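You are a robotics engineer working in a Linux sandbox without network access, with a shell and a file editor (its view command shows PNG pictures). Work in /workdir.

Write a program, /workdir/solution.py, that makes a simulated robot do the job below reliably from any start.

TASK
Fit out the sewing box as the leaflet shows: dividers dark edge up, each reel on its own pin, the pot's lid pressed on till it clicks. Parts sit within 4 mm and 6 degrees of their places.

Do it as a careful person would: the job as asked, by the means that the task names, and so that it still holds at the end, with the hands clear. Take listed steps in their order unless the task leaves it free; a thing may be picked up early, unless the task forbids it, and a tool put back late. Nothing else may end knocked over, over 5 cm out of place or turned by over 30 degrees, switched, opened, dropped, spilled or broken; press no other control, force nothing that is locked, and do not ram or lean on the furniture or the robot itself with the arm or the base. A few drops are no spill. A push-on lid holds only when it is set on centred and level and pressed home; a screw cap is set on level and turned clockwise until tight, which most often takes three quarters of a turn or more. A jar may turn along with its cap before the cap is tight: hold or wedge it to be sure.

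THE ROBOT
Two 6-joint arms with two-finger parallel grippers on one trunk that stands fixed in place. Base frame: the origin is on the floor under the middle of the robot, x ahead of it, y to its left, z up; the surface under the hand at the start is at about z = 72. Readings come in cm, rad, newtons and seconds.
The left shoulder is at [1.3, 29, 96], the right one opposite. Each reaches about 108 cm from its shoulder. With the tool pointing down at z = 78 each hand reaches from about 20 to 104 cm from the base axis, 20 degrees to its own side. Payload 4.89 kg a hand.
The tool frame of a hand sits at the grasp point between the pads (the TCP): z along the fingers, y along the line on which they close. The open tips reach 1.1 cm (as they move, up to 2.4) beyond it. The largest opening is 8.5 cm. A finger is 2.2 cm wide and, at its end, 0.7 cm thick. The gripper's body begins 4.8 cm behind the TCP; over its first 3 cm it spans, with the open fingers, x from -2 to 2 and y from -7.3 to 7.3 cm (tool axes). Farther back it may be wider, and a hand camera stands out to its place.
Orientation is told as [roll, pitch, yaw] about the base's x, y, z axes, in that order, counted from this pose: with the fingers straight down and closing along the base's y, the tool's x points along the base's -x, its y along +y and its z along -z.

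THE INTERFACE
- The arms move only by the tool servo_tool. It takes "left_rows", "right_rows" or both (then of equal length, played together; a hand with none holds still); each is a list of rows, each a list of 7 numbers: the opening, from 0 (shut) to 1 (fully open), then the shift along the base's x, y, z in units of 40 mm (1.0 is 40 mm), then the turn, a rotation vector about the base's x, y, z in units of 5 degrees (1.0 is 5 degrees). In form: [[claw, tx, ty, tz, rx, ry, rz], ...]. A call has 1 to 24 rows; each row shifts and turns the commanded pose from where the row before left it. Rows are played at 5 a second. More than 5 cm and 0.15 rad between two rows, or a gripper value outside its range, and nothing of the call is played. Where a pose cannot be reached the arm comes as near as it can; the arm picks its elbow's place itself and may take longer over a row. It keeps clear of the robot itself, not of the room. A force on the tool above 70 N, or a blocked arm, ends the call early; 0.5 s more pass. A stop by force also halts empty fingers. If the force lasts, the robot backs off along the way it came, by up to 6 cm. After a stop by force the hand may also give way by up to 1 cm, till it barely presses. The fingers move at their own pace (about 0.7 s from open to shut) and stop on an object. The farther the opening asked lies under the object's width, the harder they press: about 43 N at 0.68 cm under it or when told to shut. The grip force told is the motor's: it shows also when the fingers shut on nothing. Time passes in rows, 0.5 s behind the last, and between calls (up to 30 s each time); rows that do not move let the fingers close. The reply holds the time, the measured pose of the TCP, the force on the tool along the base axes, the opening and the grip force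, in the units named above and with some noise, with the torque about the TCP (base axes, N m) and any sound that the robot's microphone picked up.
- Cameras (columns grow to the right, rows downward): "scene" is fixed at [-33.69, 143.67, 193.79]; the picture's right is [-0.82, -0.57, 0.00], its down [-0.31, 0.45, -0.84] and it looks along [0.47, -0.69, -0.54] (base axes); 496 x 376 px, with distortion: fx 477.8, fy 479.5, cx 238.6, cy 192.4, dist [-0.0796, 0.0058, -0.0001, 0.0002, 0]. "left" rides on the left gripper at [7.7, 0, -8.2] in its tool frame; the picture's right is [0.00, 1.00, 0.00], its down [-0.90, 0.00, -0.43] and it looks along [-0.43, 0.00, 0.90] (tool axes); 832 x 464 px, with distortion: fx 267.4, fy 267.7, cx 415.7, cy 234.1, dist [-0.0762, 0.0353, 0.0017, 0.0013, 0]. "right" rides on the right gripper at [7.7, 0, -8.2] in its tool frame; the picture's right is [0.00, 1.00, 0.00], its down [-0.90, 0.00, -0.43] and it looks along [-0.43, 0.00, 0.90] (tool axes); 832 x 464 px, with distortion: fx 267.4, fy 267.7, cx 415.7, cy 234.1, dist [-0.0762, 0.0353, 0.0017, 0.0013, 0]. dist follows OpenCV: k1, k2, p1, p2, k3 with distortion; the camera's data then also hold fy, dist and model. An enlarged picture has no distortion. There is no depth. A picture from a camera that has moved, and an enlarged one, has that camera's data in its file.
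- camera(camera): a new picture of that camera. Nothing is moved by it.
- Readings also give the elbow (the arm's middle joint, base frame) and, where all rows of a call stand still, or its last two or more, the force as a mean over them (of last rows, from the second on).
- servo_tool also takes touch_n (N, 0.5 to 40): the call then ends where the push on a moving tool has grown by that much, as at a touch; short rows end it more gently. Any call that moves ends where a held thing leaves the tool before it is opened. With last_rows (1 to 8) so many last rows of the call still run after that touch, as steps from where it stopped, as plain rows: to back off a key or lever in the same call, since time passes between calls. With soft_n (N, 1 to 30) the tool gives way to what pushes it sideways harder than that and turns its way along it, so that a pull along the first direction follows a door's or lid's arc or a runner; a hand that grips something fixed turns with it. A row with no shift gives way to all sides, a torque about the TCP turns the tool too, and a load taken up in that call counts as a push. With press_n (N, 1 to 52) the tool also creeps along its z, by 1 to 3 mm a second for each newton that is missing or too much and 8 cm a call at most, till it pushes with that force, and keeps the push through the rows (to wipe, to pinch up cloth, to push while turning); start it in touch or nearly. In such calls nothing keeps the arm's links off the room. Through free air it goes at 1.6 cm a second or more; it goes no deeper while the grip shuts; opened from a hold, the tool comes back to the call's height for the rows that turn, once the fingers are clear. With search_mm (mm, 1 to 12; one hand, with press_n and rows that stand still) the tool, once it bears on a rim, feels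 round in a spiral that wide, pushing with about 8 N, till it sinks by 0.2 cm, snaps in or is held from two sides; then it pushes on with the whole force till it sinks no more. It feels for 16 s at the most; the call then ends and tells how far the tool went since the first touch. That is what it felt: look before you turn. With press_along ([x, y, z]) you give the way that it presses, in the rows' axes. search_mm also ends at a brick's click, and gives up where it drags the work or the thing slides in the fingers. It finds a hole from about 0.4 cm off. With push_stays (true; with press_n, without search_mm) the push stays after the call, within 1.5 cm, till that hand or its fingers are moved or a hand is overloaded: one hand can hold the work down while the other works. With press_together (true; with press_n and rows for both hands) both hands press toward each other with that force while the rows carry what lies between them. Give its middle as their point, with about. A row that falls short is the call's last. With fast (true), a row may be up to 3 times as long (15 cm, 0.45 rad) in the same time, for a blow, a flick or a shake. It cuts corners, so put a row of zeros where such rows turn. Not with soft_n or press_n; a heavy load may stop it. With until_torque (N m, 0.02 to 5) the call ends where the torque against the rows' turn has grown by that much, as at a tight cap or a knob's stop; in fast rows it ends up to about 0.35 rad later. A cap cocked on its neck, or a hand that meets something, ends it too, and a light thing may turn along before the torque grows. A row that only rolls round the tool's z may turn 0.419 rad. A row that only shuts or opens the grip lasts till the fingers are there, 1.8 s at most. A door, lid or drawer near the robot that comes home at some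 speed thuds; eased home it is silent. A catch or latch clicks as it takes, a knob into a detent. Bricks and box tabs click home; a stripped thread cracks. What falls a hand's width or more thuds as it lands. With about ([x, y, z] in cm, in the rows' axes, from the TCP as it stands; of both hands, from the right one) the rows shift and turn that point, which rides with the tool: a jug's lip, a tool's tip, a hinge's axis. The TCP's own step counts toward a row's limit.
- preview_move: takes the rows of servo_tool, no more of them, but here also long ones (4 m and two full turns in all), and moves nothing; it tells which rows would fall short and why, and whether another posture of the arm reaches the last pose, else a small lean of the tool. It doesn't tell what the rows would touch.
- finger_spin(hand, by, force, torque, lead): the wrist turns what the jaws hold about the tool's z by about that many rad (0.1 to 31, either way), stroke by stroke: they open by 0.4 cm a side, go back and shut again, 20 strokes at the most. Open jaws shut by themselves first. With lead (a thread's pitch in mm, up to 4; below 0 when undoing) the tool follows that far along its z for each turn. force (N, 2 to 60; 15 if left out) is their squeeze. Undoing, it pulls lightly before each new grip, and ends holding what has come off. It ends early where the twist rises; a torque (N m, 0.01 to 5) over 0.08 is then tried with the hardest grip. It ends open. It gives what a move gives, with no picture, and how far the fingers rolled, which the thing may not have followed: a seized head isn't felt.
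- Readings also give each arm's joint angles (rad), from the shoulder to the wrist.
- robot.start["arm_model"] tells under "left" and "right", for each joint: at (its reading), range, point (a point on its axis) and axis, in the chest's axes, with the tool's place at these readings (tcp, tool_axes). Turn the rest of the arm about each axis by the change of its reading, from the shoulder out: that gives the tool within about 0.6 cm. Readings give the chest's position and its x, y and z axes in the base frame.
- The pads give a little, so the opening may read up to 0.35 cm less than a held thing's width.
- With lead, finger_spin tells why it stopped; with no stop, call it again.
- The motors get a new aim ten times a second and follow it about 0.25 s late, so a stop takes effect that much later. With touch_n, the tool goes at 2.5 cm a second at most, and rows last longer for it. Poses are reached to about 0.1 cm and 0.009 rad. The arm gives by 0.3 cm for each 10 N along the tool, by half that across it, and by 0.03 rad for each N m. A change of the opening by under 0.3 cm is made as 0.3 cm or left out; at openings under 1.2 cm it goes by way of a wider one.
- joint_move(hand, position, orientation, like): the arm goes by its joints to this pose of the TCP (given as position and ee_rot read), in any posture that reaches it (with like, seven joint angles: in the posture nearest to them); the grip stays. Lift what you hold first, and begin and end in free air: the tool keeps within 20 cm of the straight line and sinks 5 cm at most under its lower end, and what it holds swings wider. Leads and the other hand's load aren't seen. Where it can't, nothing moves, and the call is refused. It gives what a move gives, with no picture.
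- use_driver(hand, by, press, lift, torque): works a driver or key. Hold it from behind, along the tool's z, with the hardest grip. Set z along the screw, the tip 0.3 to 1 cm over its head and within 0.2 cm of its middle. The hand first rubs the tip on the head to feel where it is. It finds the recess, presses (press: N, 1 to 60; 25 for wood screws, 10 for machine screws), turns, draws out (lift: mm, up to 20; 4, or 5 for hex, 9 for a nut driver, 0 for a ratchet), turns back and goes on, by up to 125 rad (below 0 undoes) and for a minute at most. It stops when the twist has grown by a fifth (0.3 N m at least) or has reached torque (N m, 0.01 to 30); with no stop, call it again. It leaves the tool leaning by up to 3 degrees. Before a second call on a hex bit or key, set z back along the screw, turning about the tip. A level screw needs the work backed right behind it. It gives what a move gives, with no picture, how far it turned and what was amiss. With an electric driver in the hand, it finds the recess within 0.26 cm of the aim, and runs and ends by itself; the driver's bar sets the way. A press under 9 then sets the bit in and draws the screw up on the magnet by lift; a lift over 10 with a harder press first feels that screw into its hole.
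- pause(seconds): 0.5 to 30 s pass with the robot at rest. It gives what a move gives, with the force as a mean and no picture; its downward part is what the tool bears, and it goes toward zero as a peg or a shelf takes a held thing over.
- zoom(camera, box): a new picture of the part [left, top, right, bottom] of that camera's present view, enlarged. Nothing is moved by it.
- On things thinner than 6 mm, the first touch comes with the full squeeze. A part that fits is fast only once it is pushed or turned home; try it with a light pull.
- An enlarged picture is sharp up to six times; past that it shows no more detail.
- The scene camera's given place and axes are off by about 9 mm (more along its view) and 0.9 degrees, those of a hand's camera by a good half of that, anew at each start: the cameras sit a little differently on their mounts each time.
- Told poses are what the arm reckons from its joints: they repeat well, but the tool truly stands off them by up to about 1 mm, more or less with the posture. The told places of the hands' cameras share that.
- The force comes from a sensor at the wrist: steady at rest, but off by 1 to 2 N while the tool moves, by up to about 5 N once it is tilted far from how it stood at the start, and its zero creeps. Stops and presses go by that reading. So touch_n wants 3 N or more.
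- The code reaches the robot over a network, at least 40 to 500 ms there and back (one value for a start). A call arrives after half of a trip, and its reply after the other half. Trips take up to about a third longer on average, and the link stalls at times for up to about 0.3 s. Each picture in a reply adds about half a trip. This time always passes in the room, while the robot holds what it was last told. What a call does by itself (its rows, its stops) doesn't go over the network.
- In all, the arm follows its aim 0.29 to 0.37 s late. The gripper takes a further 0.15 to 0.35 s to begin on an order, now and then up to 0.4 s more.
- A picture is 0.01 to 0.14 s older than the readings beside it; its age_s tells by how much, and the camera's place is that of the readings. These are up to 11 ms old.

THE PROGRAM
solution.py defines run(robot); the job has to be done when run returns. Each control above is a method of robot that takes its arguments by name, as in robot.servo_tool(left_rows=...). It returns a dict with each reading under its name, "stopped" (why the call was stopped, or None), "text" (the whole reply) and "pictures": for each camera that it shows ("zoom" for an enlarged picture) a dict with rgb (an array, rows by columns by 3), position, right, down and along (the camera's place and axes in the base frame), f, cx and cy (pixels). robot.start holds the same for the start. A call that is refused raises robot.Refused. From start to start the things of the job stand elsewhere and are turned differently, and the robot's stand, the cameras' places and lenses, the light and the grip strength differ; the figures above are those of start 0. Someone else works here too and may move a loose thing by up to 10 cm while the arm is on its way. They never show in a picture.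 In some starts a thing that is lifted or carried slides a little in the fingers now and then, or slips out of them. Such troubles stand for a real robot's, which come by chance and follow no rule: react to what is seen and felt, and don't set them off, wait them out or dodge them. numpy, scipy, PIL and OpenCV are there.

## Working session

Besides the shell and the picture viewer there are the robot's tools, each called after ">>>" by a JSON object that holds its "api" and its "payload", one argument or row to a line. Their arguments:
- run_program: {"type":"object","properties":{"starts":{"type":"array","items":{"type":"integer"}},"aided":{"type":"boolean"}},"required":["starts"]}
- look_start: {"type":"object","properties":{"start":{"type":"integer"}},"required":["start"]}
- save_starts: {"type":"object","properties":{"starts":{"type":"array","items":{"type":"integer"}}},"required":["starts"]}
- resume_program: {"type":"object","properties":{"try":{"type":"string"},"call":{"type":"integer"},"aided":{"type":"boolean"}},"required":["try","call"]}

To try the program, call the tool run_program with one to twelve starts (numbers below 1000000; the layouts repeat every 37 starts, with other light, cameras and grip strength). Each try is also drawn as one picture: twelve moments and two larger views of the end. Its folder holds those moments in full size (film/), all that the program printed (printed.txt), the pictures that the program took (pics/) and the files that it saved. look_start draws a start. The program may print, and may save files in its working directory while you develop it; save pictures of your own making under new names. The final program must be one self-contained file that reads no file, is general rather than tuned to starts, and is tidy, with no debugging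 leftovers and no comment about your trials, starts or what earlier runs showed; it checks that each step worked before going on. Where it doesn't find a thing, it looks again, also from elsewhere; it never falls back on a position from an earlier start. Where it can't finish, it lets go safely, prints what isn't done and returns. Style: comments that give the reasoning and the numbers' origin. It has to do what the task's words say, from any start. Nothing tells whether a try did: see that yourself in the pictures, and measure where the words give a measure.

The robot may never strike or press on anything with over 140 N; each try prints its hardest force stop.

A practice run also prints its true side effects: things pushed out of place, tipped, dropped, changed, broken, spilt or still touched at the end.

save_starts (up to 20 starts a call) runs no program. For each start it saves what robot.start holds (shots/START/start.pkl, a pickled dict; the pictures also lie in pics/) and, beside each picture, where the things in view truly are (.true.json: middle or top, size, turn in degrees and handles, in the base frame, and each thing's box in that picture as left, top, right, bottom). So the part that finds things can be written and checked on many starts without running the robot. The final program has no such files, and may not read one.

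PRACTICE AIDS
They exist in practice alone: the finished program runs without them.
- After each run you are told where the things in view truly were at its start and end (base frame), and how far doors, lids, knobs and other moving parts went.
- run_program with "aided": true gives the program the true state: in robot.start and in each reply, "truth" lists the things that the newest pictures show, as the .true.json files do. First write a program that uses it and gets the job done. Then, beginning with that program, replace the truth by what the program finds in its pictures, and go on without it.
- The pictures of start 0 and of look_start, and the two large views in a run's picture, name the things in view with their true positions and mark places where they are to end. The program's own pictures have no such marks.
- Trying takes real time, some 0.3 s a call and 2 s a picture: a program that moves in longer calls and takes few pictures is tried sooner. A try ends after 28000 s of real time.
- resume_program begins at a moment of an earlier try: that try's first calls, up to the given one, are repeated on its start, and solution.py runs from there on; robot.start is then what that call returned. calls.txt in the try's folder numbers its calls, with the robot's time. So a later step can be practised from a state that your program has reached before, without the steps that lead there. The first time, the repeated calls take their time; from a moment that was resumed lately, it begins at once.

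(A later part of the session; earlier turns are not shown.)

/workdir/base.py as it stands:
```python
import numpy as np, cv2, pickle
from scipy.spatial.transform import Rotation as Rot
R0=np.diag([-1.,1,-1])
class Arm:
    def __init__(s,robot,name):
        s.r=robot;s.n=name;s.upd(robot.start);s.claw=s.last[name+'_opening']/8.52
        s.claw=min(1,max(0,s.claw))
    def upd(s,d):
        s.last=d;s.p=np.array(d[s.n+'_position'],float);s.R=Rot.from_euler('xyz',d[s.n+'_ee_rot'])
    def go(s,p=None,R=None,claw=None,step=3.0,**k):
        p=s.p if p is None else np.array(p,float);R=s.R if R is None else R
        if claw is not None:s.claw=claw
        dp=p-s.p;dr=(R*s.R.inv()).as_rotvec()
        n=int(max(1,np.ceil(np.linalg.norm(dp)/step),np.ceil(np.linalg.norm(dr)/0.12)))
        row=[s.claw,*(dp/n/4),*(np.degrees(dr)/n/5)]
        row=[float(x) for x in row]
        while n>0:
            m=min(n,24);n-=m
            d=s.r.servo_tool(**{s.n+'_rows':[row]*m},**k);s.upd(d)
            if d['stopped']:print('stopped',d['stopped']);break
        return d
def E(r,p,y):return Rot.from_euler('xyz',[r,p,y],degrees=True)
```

```bash
cd /workdir; ls -R runs/003_start0; cat runs/003_start0/calls.txt | cut -c1-200; cut -c1-400 runs/003_start0/printed.txt
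```

```text
runs/003_start0:
calls.txt
film
film.png
pics
printed.txt
solution.py

runs/003_start0/film:
00_0s.png
01_0s.png
02_7s.png
03_7s.png
04_7s.png
05_7s.png
06_14s.png
07_14s.png
08_14s.png
09_14s.png
10_16s.png
11_16s.png

runs/003_start0/pics:
000_left.json
000_left.png
000_right.json
000_right.png
000_scene.json
000_scene.png
002_right.json
002_right.png
004_right.json
004_right.png
005_zoom.json
005_zoom.png
008_right.json
008_right.png
010_right.json
010_right.png
012_right.json
012_right.png
015_left.json
015_left.png
017_left.json
017_left.png
1 3.1 s servo_tool
2 3.1 s camera
3 4.5 s servo_tool
4 4.5 s camera
5 4.7 s zoom
6 7.0 s servo_tool
7 7.1 s camera
8 8.4 s servo_tool
9 8.5 s camera
10 11.2 s servo_tool
11 11.3 s camera
12 13.8 s servo_tool
13 13.9 s camera
14 15.8 s servo_tool
15 15.9 s camera
[{'name': 'sewing box', 'centre': [68.0, -9.8, 74.7], 'size': [22.6, 17.8, 5.4], 'yaw': -87.0, 'tilt': 0, 'foot_top_z': [72.0, 77.4]}, {'name': 'long divider', 'centre': [66.8, 16.5, 73.9], 'size': [21.1, 0.5, 2.8], 'yaw': -90.0, 'tilt': 0, 'foot_top_z': [72.5, 75.3]}, {'name': 'short divider', 'centre': [62.4, 16.5, 73.9], 'size': [16.3, 0.5, 2.8], 'yaw': -90.0, 'tilt': 0, 'foot_top_z': [72.5, 75
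time: 3.1
left_position: [55.13, 9.98, 101.94]
left_ee_rot: [0.0, 0.0, 0.0]
left_wrist_force: [0.1, -0.4, 0.1]
left_wrist_torque: [0.06, 0.01, 0.0]
left_opening: 8.52
left_gripper_force: 0.0
left_joint angles: [0.347, 0.227, 0.0, 1.635, 1.862, 1.571, 0.347]
left_elbow: [14.71, 38.11, 137.4]
right_position: [76.0, -9.99, 104.09]
right_ee_rot: [-0.005, -0.866, 0.001]
right_wrist_force: [0.5, -0.1, -0.4]
right_wrist_torque: [0.09, -0.03, 0.02]
right_opening: 8.52
right_gripper_force: 0.0
right_joint angles: [0.335, 0.482, 0.0, 1.665, 2.983, 1.827, 0.222]
right_elbow: [24.29, -34.91, 133.69]
right joints allow a turn about the tool's z of: [2.793, -3.142]
chest position: [0.0, -0.0, 96.01]
chest axes: [[1.0, 0.0001, 0.0001], [-0.0001, 1.0, 0.0], [-0.0001, 0.0, 1.0]]
dict_keys(['stopped', 'text', 'time', 'left_position', 'left_ee_rot', 'left_wrist_force', 'left_wrist_torque', 'left_opening', 'left_gripper_force', 'left_joint angles', 'left_elbow', 'right_position', 'right_ee_rot', 'right_wrist_force', 'right_wrist_torque', 'right_opening', 'right_gripper_force', 'right_joint angles', 'right_elbow', "right joints allow a turn about the tool's z of", 'chest posi
taken [{'name': 'sewing box', 'centre': [68.0, -9.8, 74.7], 'size': [22.6, 17.8, 5.4], 'yaw': -87.0, 'tilt': 0, 'foot_top_z': [72.0, 77.4]}, {'name': 'long divider', 'centre': [66.8, 16.5, 73.9], 'size': [21.1, 0.5, 2.8], 'yaw': -90.0, 'tilt': 0, 'foot_top_z': [72.5, 75.3]}, {'name': 'short divider', 'centre': [62.4, 16.5, 73.9], 'size': [16.3, 0.5, 2.8], 'yaw': -90.0, 'tilt': 0, 'foot_top_z': [72
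1.58 times; it has an f, cx and cy of its own {'position': array([ 68.76, -10.02, 111.23]), 'right': array([-0.0063,  1.    ,  0.0046]), 'down': array([ 0.2461, -0.0029,  0.9693]), 'along': array([ 0.9692,  0.0072, -0.2461]), 'f': 422.2, 'cx': 416.7, 'cy': 385.9, 'age_s': 0.109, 'rgb': (461, 832, 3)}
```

View /workdir/runs/003_start0/film.png

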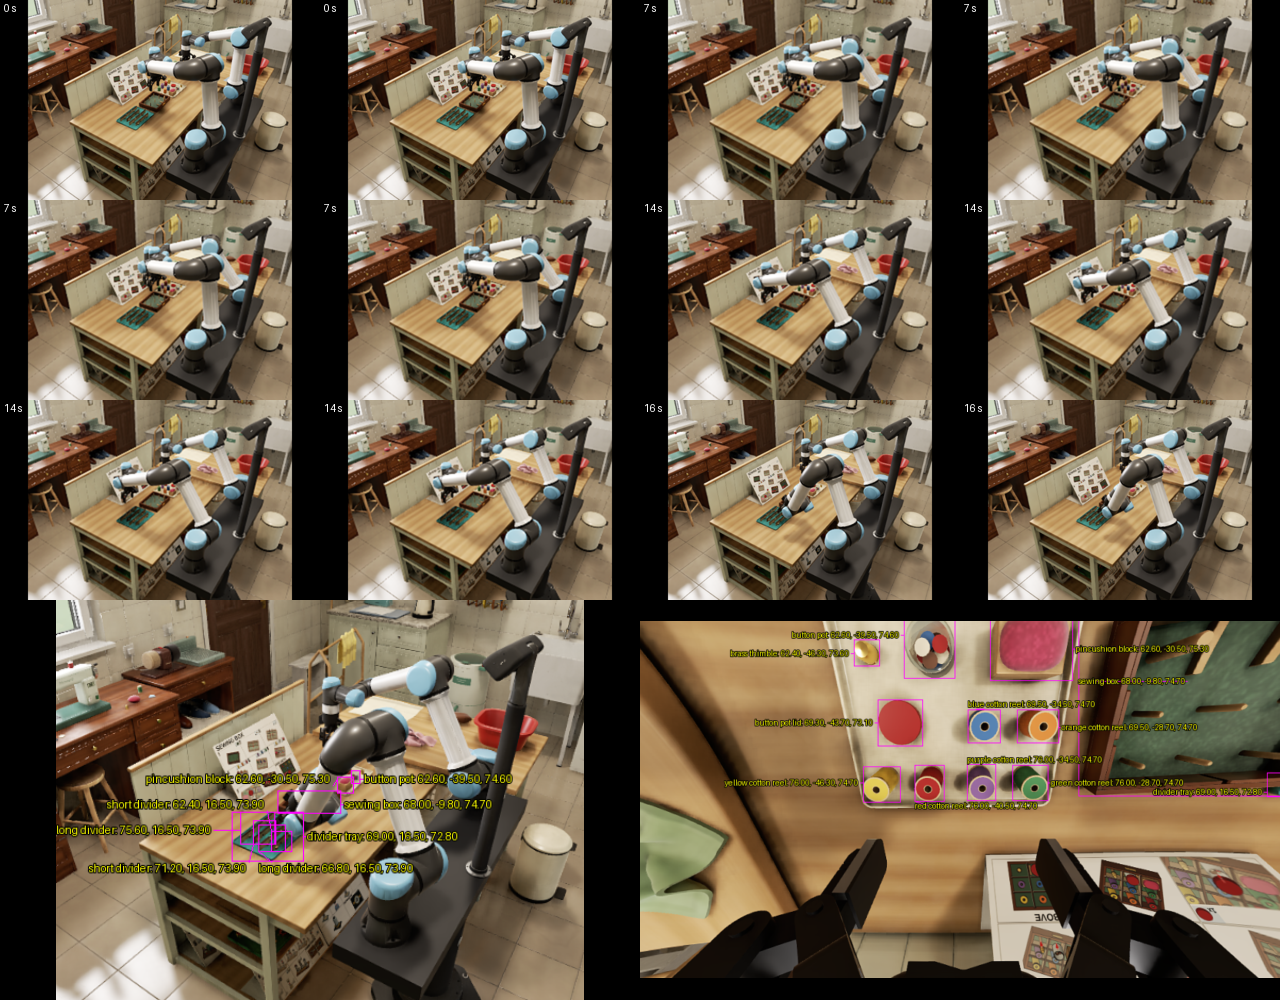

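```bash
cd /workdir; cat > mont.py <<'E'
import sys
from PIL import Image
# mont.py out cols rot files...
out,cols,rot=sys.argv[1],int(sys.argv[2]),int(sys.argv[3]);F=sys.argv[4:]
I=[Image.open(f).convert('RGB').rotate(rot) for f in F]
w=max(i.width for i in I);h=max(i.height for i in I)
W=Image.new('RGB',(w*cols,h*((len(I)+cols-1)//cols)))
for k,i in enumerate(I):W.paste(i,(w*(k%cols),h*(k//cols)))
W.save('pics/'+out+'.png')
E
P=runs/003_start0/pics; python3 mont.py a 2 180 $P/002_right.png $P/005_zoom.png $P/008_right.png $P/010_right.png $P/015_left.png $P/017_left.png
```

```text
(no output)
```

View /workdir/pics/a.png

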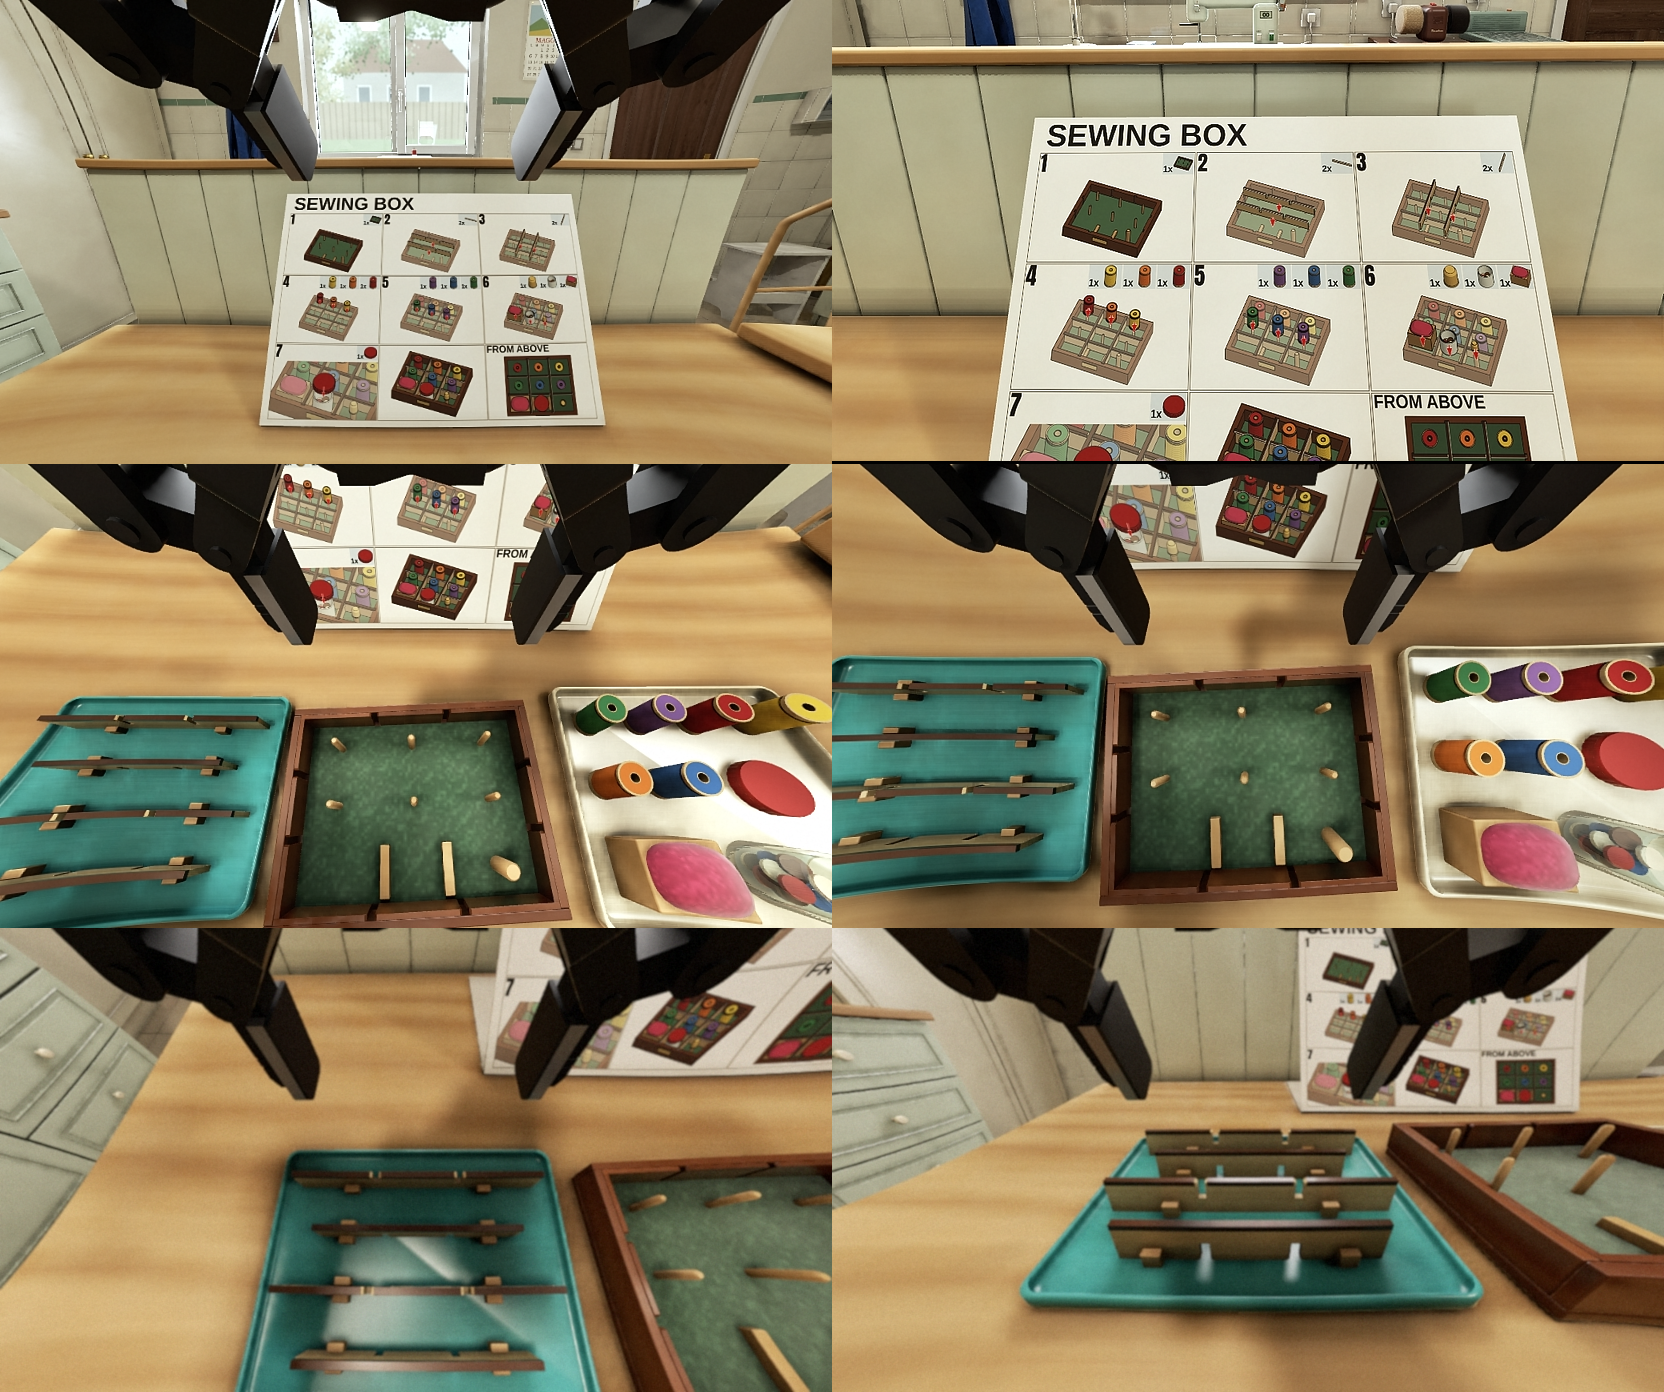

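```bash
cd /workdir; cat >> base.py <<'E'
def proj(c,P):
    P=np.atleast_2d(P)-c['position'];z=P@c['along'];x=P@c['right']/z;y=P@c['down']/z
    if 'dist' in c:
        k1,k2,p1,p2,k3=c['dist'];r=x*x+y*y;g=1+k1*r+k2*r*r+k3*r**3
        x,y=x*g+2*p1*x*y+p2*(r+2*x*x),y*g+p1*(r+2*y*y)+2*p2*x*y
    return np.c_[c['f']*x+c['cx'],c.get('fy',c['f'])*y+c['cy']]
def camof(a):
    c=dict(a.r.start['pictures'][a.n]);M=a.R.as_matrix()
    s=a.r.start;M0=Rot.from_euler('xyz',s[a.n+'_ee_rot']).as_matrix();D=M@M0.T
    c['position']=a.p+D@(c['position']-s[a.n+'_position'])
    for k in('right','down','along'):c[k]=D@c[k]
    return c
def zoomat(a,P,z):
    u,v=proj(camof(a),P)[0];w,h=416/z,232/z
    u=np.clip(u,w,832-w);v=np.clip(v,h,464-h)
    return a.r.zoom(camera=a.n,box=[int(u-w),int(v-h),int(u+w),int(v+h)])
E
cat base.py > solution.py; cat >> solution.py <<'E'
def run(robot):
    L=Arm(robot,'left');R=Arm(robot,'right')
    L.go([45,45,102])
    d=R.go([80,-12,98],E(0,-35,0))
    robot.camera(camera='right')
    for P in ([102,-12,90],[102,-25,90],[97,-25,83],[92,1,76],[92,-12,76],[92,-25,76]):
        zoomat(R,P,3.2)
    R.go([76,-10,88],E(0,25,0));zoomat(R,[68,-9.8,75],1.7)
    R.go([60,-10,84],E(0,-25,0));zoomat(R,[68,-9.8,75],1.7);zoomat(R,[74,-9.8,75],4);zoomat(R,[63,-15,75],3)
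    R.go([68,-17,84],E(0,-25,90));zoomat(R,[68,-9.8,75],1.7);zoomat(R,[68,1,75],4)
    R.go([56,-39,80],E(0,-35,0));zoomat(R,[62.6,-39,75],2);zoomat(R,[62.6,-42,75],4)
    R.go([70,-39,85],E(0,25,0));zoomat(R,[65,-39,75],2);zoomat(R,[62.6,-42,75],4)
    R.go([60,-10,90],E(0,0,0))
    R.go([55,16.5,81],E(0,-35,0));zoomat(R,[64,16.5,74],1.8);zoomat(R,[64,12.5,74],4)
    R.go([76,16.5,88],E(0,25,0));zoomat(R,[69,16.5,74],1.7)
    R.go([60,-10,90],E(0,0,0))
    for c in (0.5,0.2,0):
        d=R.go(claw=c);print(d['right_opening']);robot.zoom(camera='right',box=[216,240,616,464])
E
```

```text
(no output)
```

>>> {"api": "run_program", "payload": {
  "starts": [0],
  "aided": true
}}

```text
start 0: the program ran to its end; ended at 39 s after 37 calls; force stops 0; side effects: none; picture: runs/004_start0/film.png
truly, at the start (base frame, cm): sewing box middle [68.0, -9.8, 74.7], turned -87.0 degrees; long divider middle [66.8, 16.5, 73.9], turned -90.0 degrees; short divider middle [62.4, 16.5, 73.9], turned -90.0 degrees; long divider middle [75.6, 16.5, 73.9], turned -90.0 degrees; short divider middle [71.2, 16.5, 73.9], turned -90.0 degrees; red cotton reel middle [76.0, -40.5, 74.7], turned -90.0 degrees; orange cotton reel middle [69.5, -28.7, 74.7], turned -90.0 degrees; yellow cotton reel middle [76.0, -46.3, 74.7], turned -90.0 degrees; green cotton reel middle [76.0, -28.7, 74.7], turned -90.0 degrees; blue cotton reel middle [69.5, -34.5, 74.7], turned -90.0 degrees; purple cotton reel middle [76.0, -34.5, 74.7], turned -90.0 degrees; pincushion block middle [62.6, -30.5, 75.3], turned -90.0 degrees; button pot middle [62.6, -39.5, 74.6], turned -90.0 degrees; brass thimble middle [62.4, -46.3, 73.6], turned -90.0 degrees; button pot lid middle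 [69.3, -43.7, 73.1], turned -90.0 degrees; notions tray middle [69.0, -37.5, 72.8], turned -90.0 degrees
truly, at the end (base frame, cm): sewing box middle [68.0, -9.8, 74.7], turned -87.0 degrees; long divider middle [66.8, 16.5, 73.9], turned -90.0 degrees; short divider middle [62.4, 16.5, 73.9], turned -90.0 degrees; long divider middle [75.6, 16.5, 73.9], turned -90.0 degrees; short divider middle [71.2, 16.5, 73.9], turned -90.0 degrees; red cotton reel middle [76.0, -40.5, 74.7], turned -90.0 degrees; orange cotton reel middle [69.5, -28.7, 74.7], turned -90.0 degrees; yellow cotton reel middle [76.0, -46.3, 74.7], turned -90.0 degrees; green cotton reel middle [76.0, -28.7, 74.7], turned -90.0 degrees; blue cotton reel middle [69.5, -34.5, 74.7], turned -90.0 degrees; purple cotton reel middle [76.0, -34.5, 74.7], turned -90.0 degrees; pincushion block middle [62.6, -30.5, 75.3], turned -90.0 degrees; button pot middle [62.6, -39.5, 74.6], turned -90.0 degrees; brass thimble middle [62.4, -46.3, 73.6], turned -90.0 degrees; button pot lid middle [69.3, -43.7, 73.1], turned -90.0 degrees; divider tray middle [69.0, 16.5, 72.8], turned -90.0 degrees
4.24
1.76
0.0
```

```bash
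cd /workdir; P=runs/004_start0/pics; ls $P/*.png; F=($(ls $P/*zoom.png)); python3 mont.py a 2 180 ${F[@]:0:6};  python3 mont.py b 2 180 ${F[@]:6:6}; python3 mont.py c 2 180 ${F[@]:12:10}
```

```text
runs/004_start0/pics/000_left.png
runs/004_start0/pics/000_right.png
runs/004_start0/pics/000_scene.png
runs/004_start0/pics/004_right.png
runs/004_start0/pics/005_zoom.png
runs/004_start0/pics/006_zoom.png
runs/004_start0/pics/007_zoom.png
runs/004_start0/pics/008_zoom.png
runs/004_start0/pics/009_zoom.png
runs/004_start0/pics/010_zoom.png
runs/004_start0/pics/012_zoom.png
runs/004_start0/pics/015_zoom.png
runs/004_start0/pics/016_zoom.png
runs/004_start0/pics/017_zoom.png
runs/004_start0/pics/019_zoom.png
runs/004_start0/pics/020_zoom.png
runs/004_start0/pics/023_zoom.png
runs/004_start0/pics/024_zoom.png
runs/004_start0/pics/026_zoom.png
runs/004_start0/pics/027_zoom.png
runs/004_start0/pics/031_zoom.png
runs/004_start0/pics/032_zoom.png
runs/004_start0/pics/035_zoom.png
runs/004_start0/pics/038_zoom.png
runs/004_start0/pics/041_zoom.png
runs/004_start0/pics/043_zoom.png
```

View /workdir/pics/a.png

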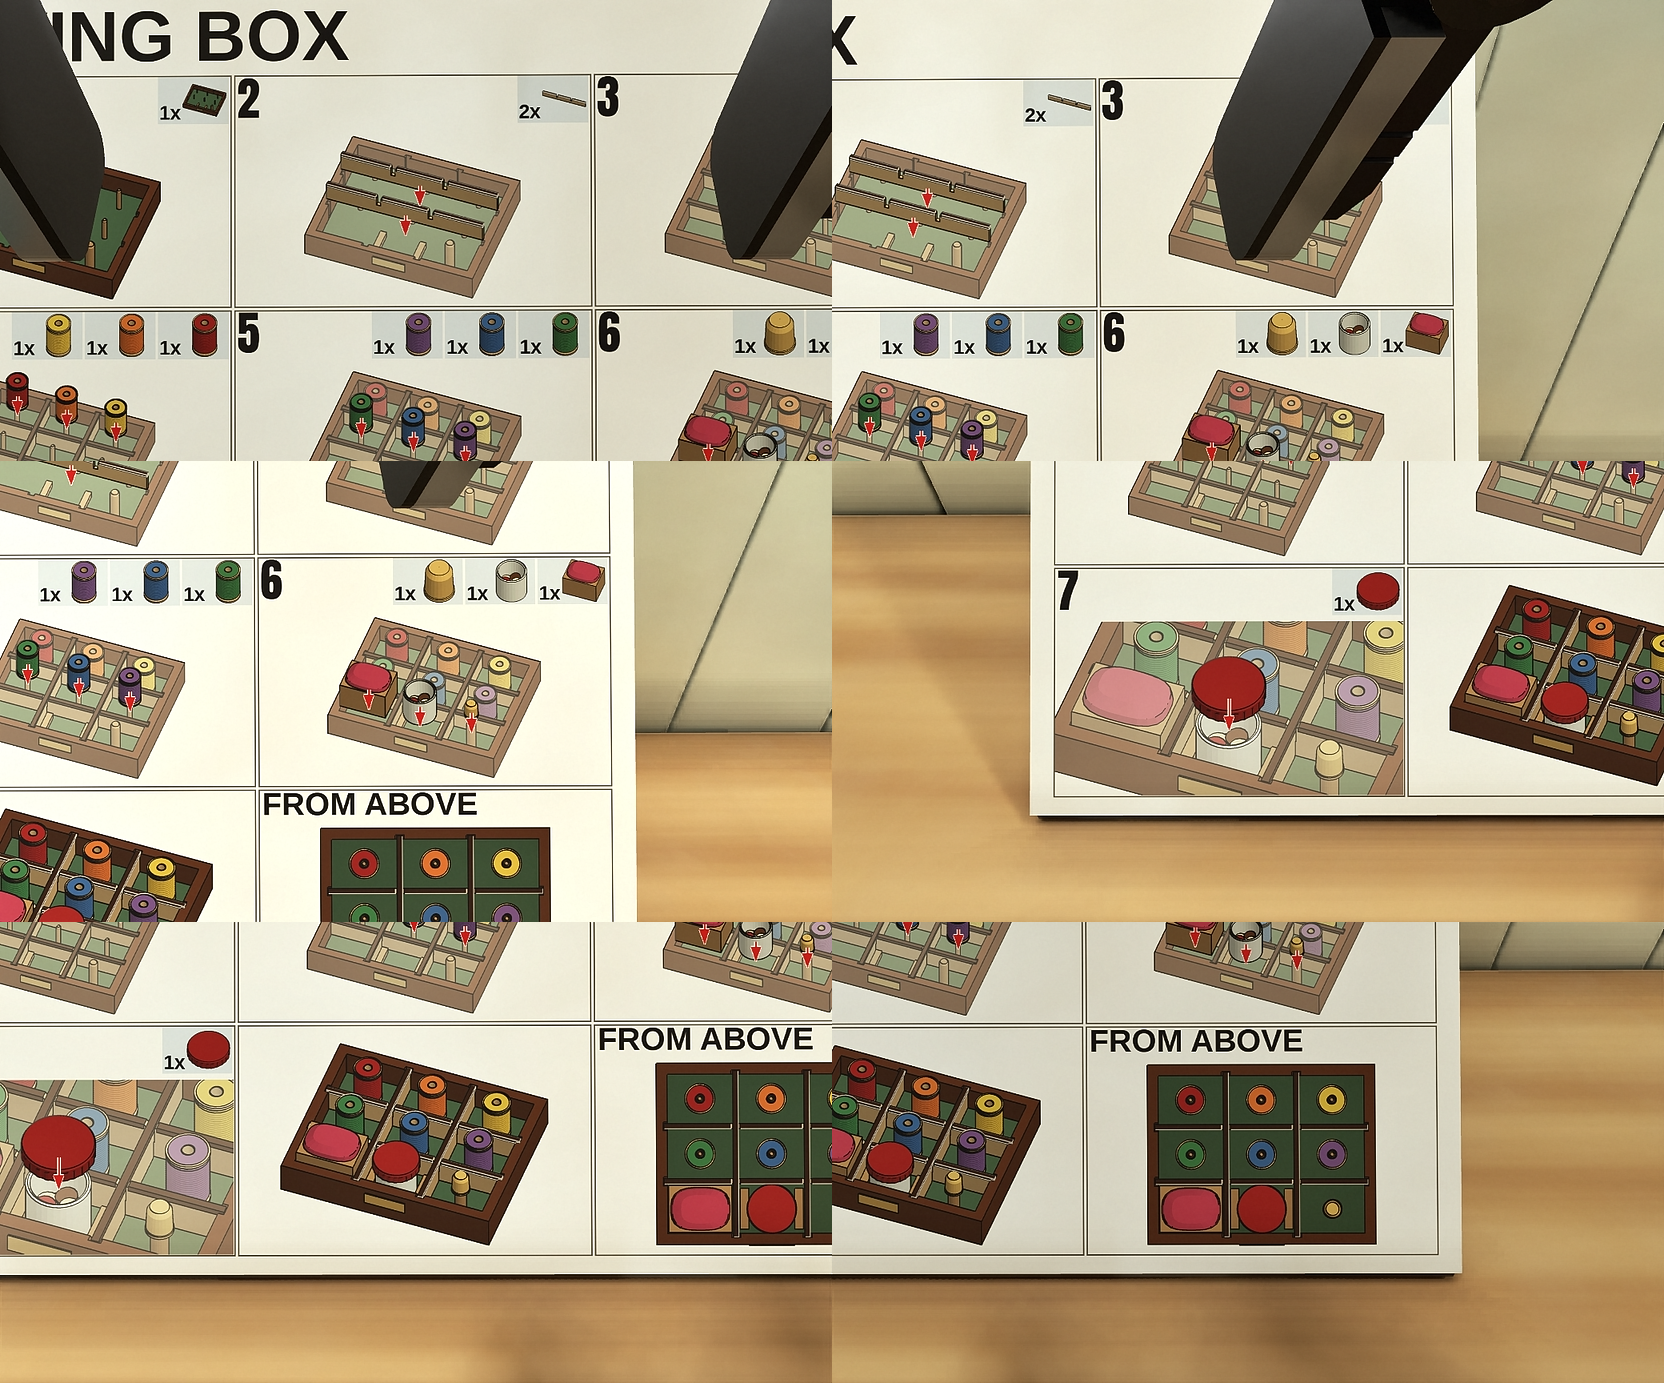

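View /workdir/pics/b.png

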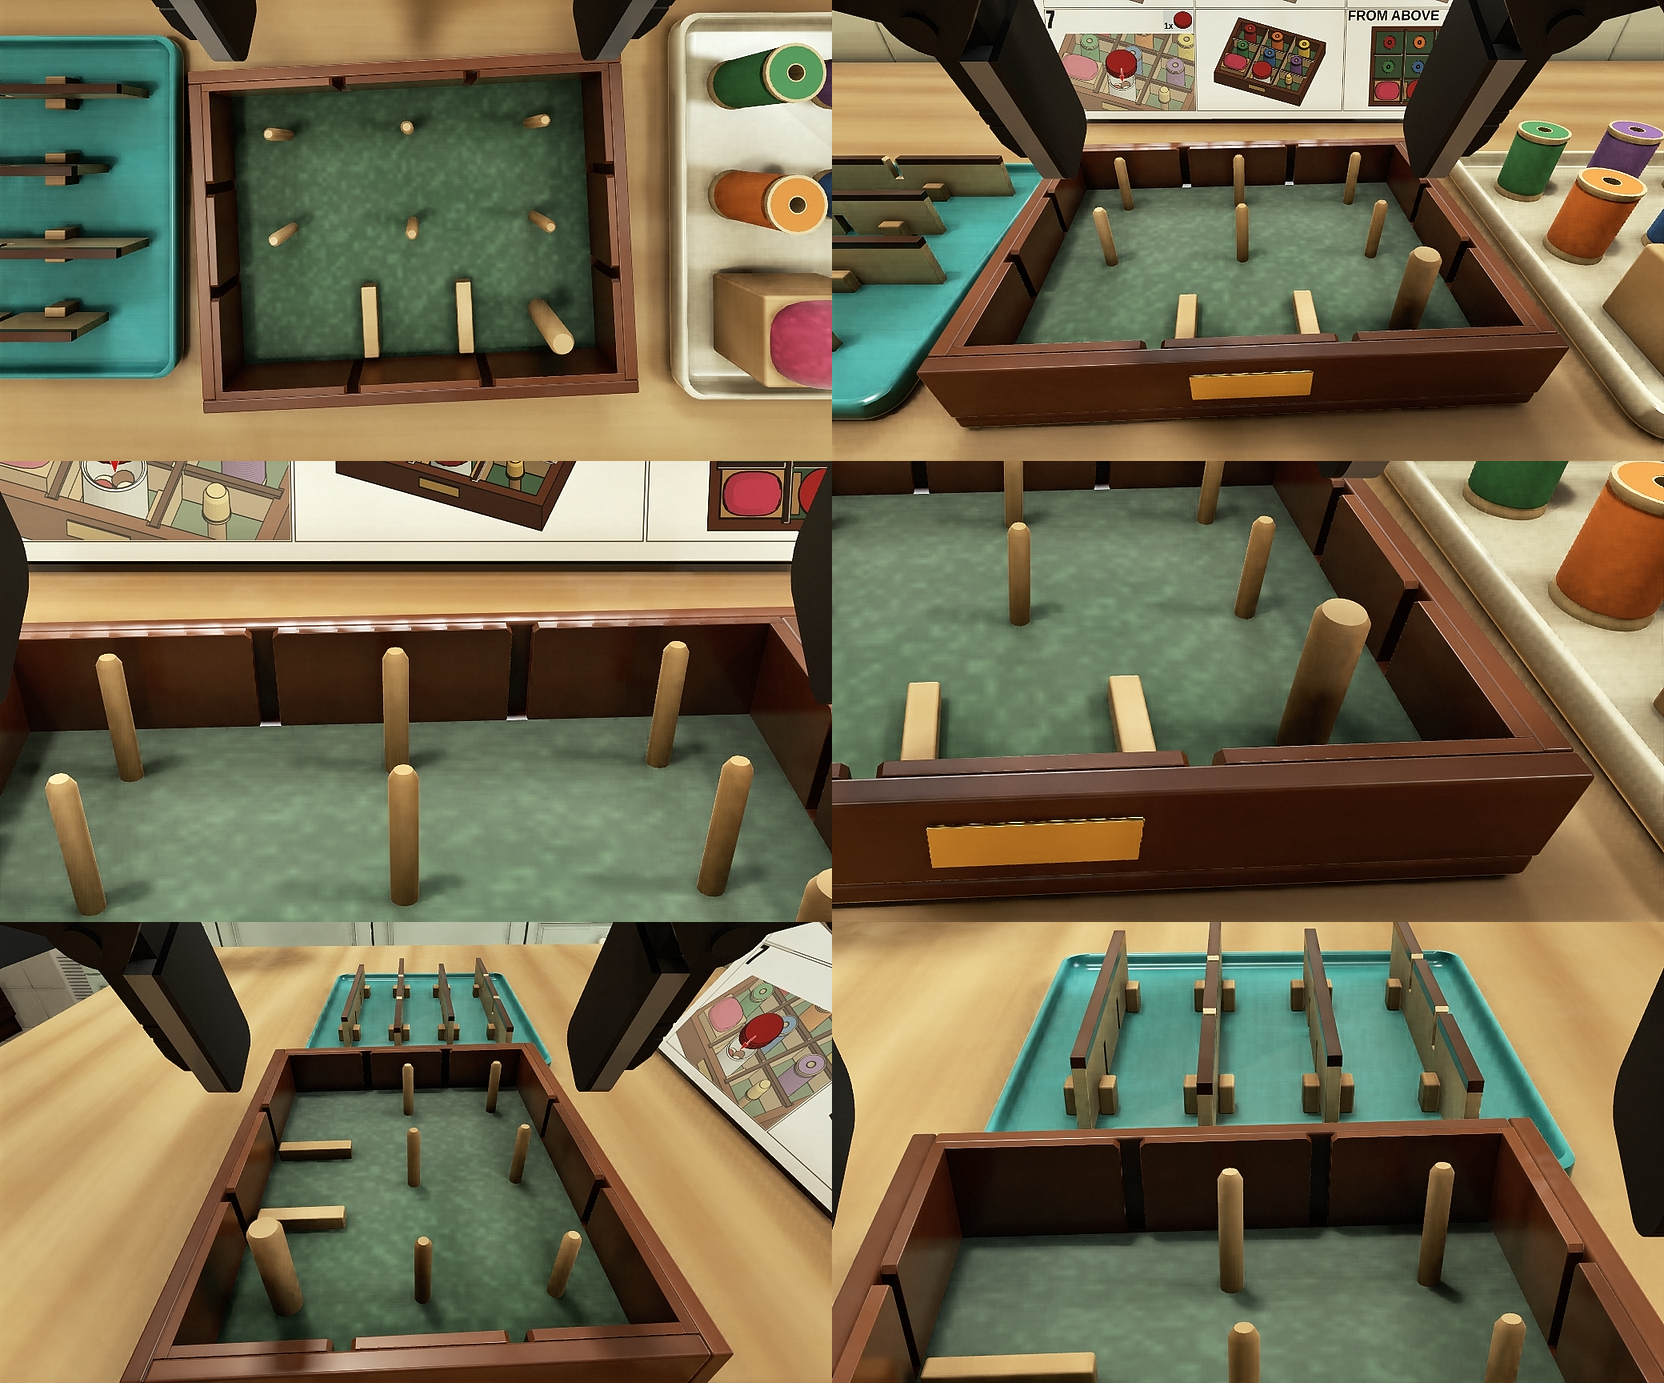

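View /workdir/pics/c.png

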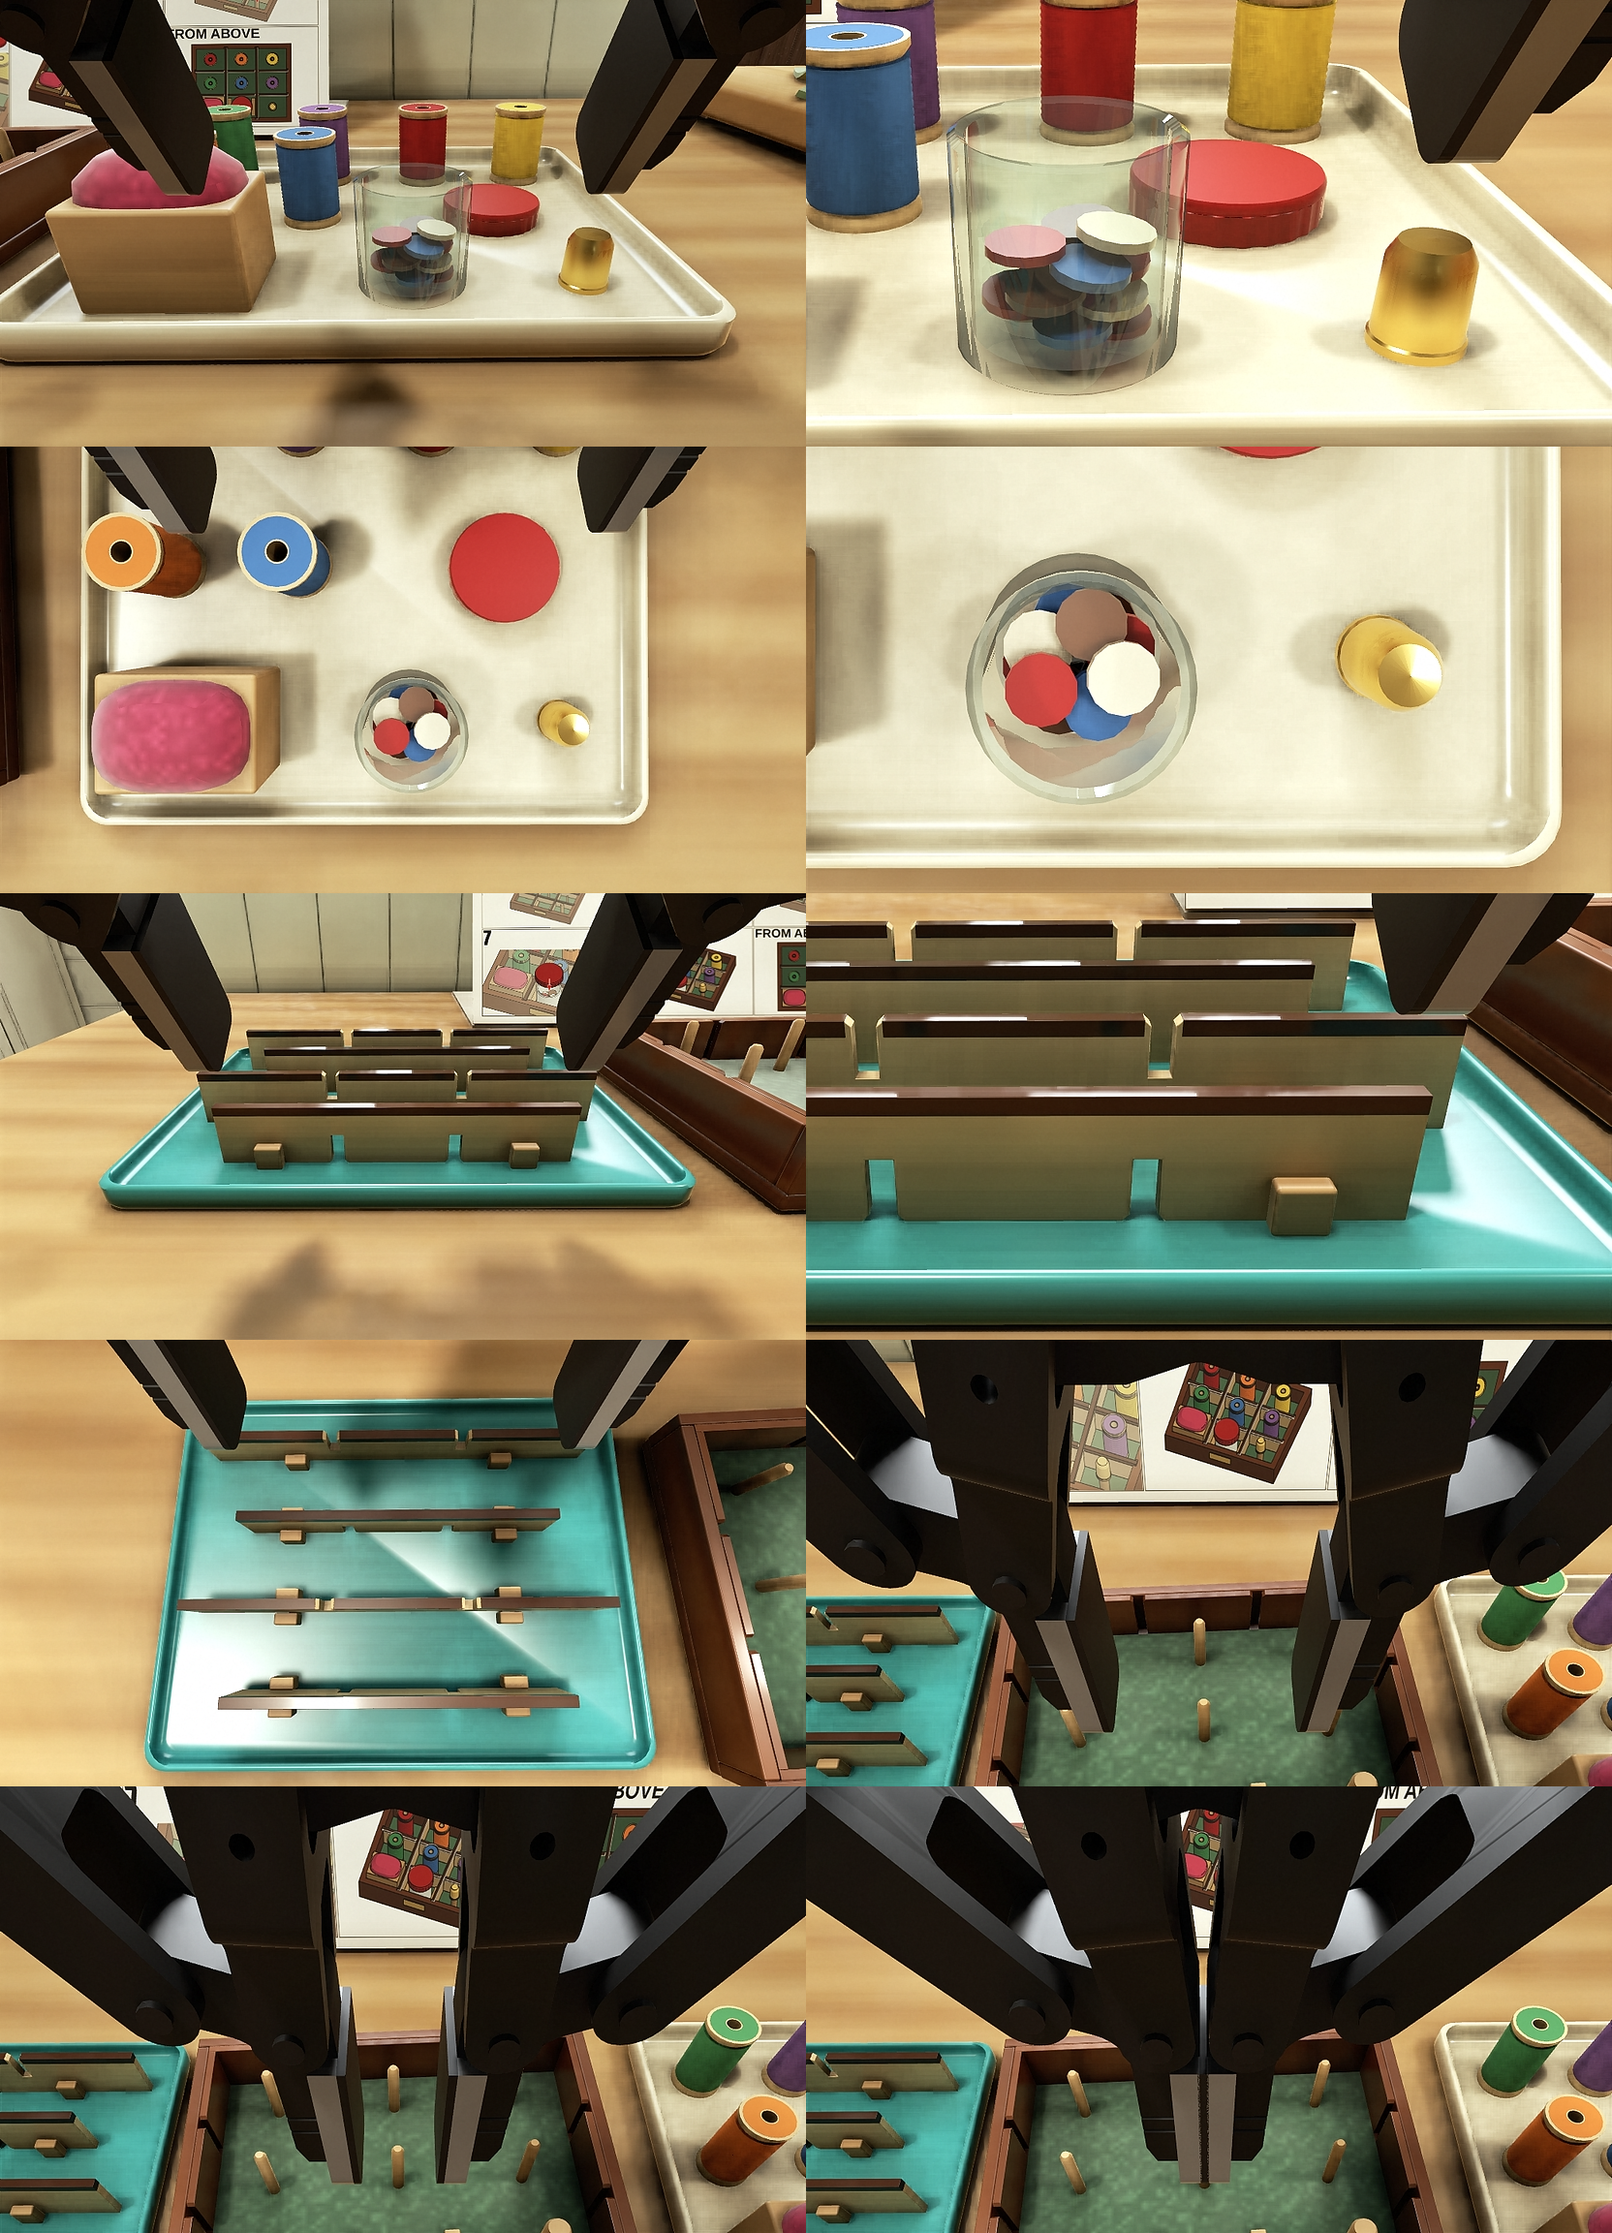

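```bash
cd /workdir; cat runs/004_start0/pics/012_zoom.json; cat > ba0.py <<'E'
import json,numpy as np
from PIL import Image
from scipy.optimize import least_squares
from scipy.spatial.transform import Rotation as Rot
P='runs/004_start0/pics/'
obs={
'012':((0,0),dict(BL=(188,73),BR=(621,51),FR=(638,392),FL=(205,412),p1=(271,134),p2=(407,127),p3=(545,120),p4=(275,240),p5=(412,233),p6=(550,227),peg=(563,343),r1=(362,286),r2=(376,286),r3=(456,282),r4=(470,281),fBL=(236,96),fBR=(580,78),iBL=(209,92),iBR=(603,72),iFR=(619,374),iFL=(223,392),r5=(365,357))),
'015':((832,0),dict(FL=(919,370),FR=(1569,347),p1=(1119,158),p2=(1239,156),p3=(1355,153),p4=(1099,208),p5=(1242,205),p6=(1382,201),peg=(1428,253),r1=(1180,295),r2=(1197,294),r3=(1294,291),r4=(1311,290),fBL=(1086,188),fBR=(1391,181))),
'016':((0,461),dict(p1=(108,656),p2=(396,650),p3=(676,644),p4=(59,777),p5=(403,768),p6=(739,759),fBR=(755,716),fBL=(27,731))),
'017':((832,461),dict(p5=(1018,526),p6=(1264,520),peg=(1344,612),FR=(1593,775),r1=(908,683),r2=(940,682),r3=(1110,676),r4=(1140,675),fBR=(1279,485))),
'019':((0,922),dict(p4=(408,1064),p1=(496,1062),p5=(413,1129),p2=(524,1126),p6=(424,1240),p3=(573,1234),peg=(264,1227),FL=(275,1050),BL=(533,1044),BR=(732,1354),r1=(351,1141),r2=(350,1149),r3=(344,1206),r4=(343,1218),r5=(281,1142))),
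'020':((832,922),dict(p4=(1229,1171),p1=(1443,1165),p5=(1243,1327),p2=(1508,1319),FL=(914,1135),BL=(1535,1118),fBL=(1490,1221),iFL=(949,1148),iBL=(1507,1132))),
}
names=sorted({k for _,o in obs.values() for k in o if sum(k in q for _,q in obs.values())>1})
C={k:json.load(open(P+k+'_zoom.json')) for k in obs};H={k:Image.open(P+k+'_zoom.png').size for k in obs};print(H)
def res(x):
    r=[]
    for k,(off,o) in obs.items():
        c=C[k];M=np.array([c['right'],c['down'],c['along']]).T
        p=np.array(c['position'])+M@x[:3];M=M@Rot.from_rotvec(x[3:6]).as_matrix()
        for n,uv in o.items():
            if n not in names:continue
            i=names.index(n);q=(x[6+3*i:9+3*i]-p)@M
            r+=[c['f']*q[0]/q[2]+c['cx']-(H[k][0]-1-(uv[0]-off[0])),c['f']*q[1]/q[2]+c['cy']-(H[k][1]-1-(uv[1]-off[1]))]
    return np.r_[r,x[:3]/.4,x[3:6]/.01]
s=least_squares(res,np.r_[np.zeros(6),np.tile([68,-10,75.],len(names))],loss='soft_l1')
print(s.x[:6],np.std(s.fun))
a=np.radians(-87);B=Rot.from_euler('z',a).as_matrix()
for i,n in enumerate(names):print(n,np.round((s.x[6+3*i:9+3*i]-[68,-9.8,72])@B,2))
E
python3 ba0.py
```

```text
{"position": [72.43, -10.03, 98.67], "right": [0.0003, 1.0, 0.0026], "down": [1.0, -0.0002, 0.0084], "along": [0.0084, 0.0026, -1.0], "f": 432.8, "cx": 414.5, "cy": 319.9, "age_s": 0.089}{'012': (832, 461), '015': (832, 461), '016': (832, 461), '017': (832, 461), '019': (832, 461), '020': (832, 461)}
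[-0.16648769  0.08757059  0.94245906 -0.00390362  0.0019471   0.00295239] 1.0354632073844259
BL [-10.89   8.98   3.74]
BR [11.11  8.63  3.8 ]
FL [-10.98  -8.37   3.69]
FR [11.01 -8.53  3.7 ]
fBL [-9.96  7.91  1.05]
fBR [10.29  7.81  1.  ]
iBL [-9.82  7.91  3.83]
iFL [-9.91 -7.24  3.77]
p1 [-6.73  5.46  4.4 ]
p2 [0.1  5.36 4.4 ]
p3 [6.88 5.39 4.39]
p4 [-6.79  0.21  4.38]
p5 [0.04 0.16 4.37]
p6 [6.87 0.16 4.37]
peg [ 6.87 -5.11  5.29]
r1 [-2.99 -3.09  1.67]
r2 [-2.17 -3.12  1.7 ]
r3 [ 2.29 -3.14  1.72]
r4 [ 3.09 -3.14  1.72]
r5 [-2.95 -6.94  1.78]
```

```bash
cd /workdir; cat base.py > solution.py; cat >> solution.py <<'E'
import time
def run(robot):
    L=Arm(robot,'left');R=Arm(robot,'right')
    def pr(t,d,n='left'):print(t,d['time'],d[n+'_position'],d[n+'_ee_rot'],d[n+'_wrist_force'],d[n+'_opening'],d[n+'_gripper_force'],d['stopped'],list(d['pictures']))
    def rows(r,**k):
        d=robot.servo_tool(left_rows=r,**k);L.upd(d);return d
    pr('go',L.go([70,0,90],E(0,0,-90)))
    for i in range(3):pr('zero',rows([[1,0,0,0,0,0,0]]))
    for i in range(5):pr('x+.02',rows([[1,.005,0,0,0,0,0]]))
    for i in range(5):pr('x-.02',rows([[1,-.005,0,0,0,0,0]]))
    for i in range(4):pr('yaw+.002',rows([[1,0,0,0,0,0,.0229]]))
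    for i in range(4):pr('yaw-.002',rows([[1,0,0,0,0,0,-.0229]]))
    for i in range(5):pr('corr',L.go([70,0,90],E(0,0,-90)))
    pr('go',L.go([50,10,80],E(0,0,0)))
    for i in range(3):pr('corr',L.go([50,10,80],E(0,0,0)))
    for c in (1,.75,.6,.5,.35,.2,.1,0):
        pr('claw %g'%c,L.go([50,10,75.2],E(0,0,0),claw=c))
        d=rows([[c,0,0,-.025,0,0,0]]*24,touch_n=4);pr('touch',d)
        pr('pause',robot.pause(seconds=.5))
        L.go([50,10,75.2])
    print(d['text'])
    print(robot.preview_move(left_rows=[[0,15,-3,2,0,0,0]]))
    t=time.process_time();x=np.random.rand(1000,1000);[cv2.GaussianBlur(x,(0,0),3) for _ in range(20)];print(time.process_time()-t)
E
python3 -c "
import time,numpy as np,cv2
t=time.process_time();x=np.random.rand(1000,1000);[cv2.GaussianBlur(x,(0,0),3) for _ in range(20)];print(time.process_time()-t)"
```

```text
0.407765182
```

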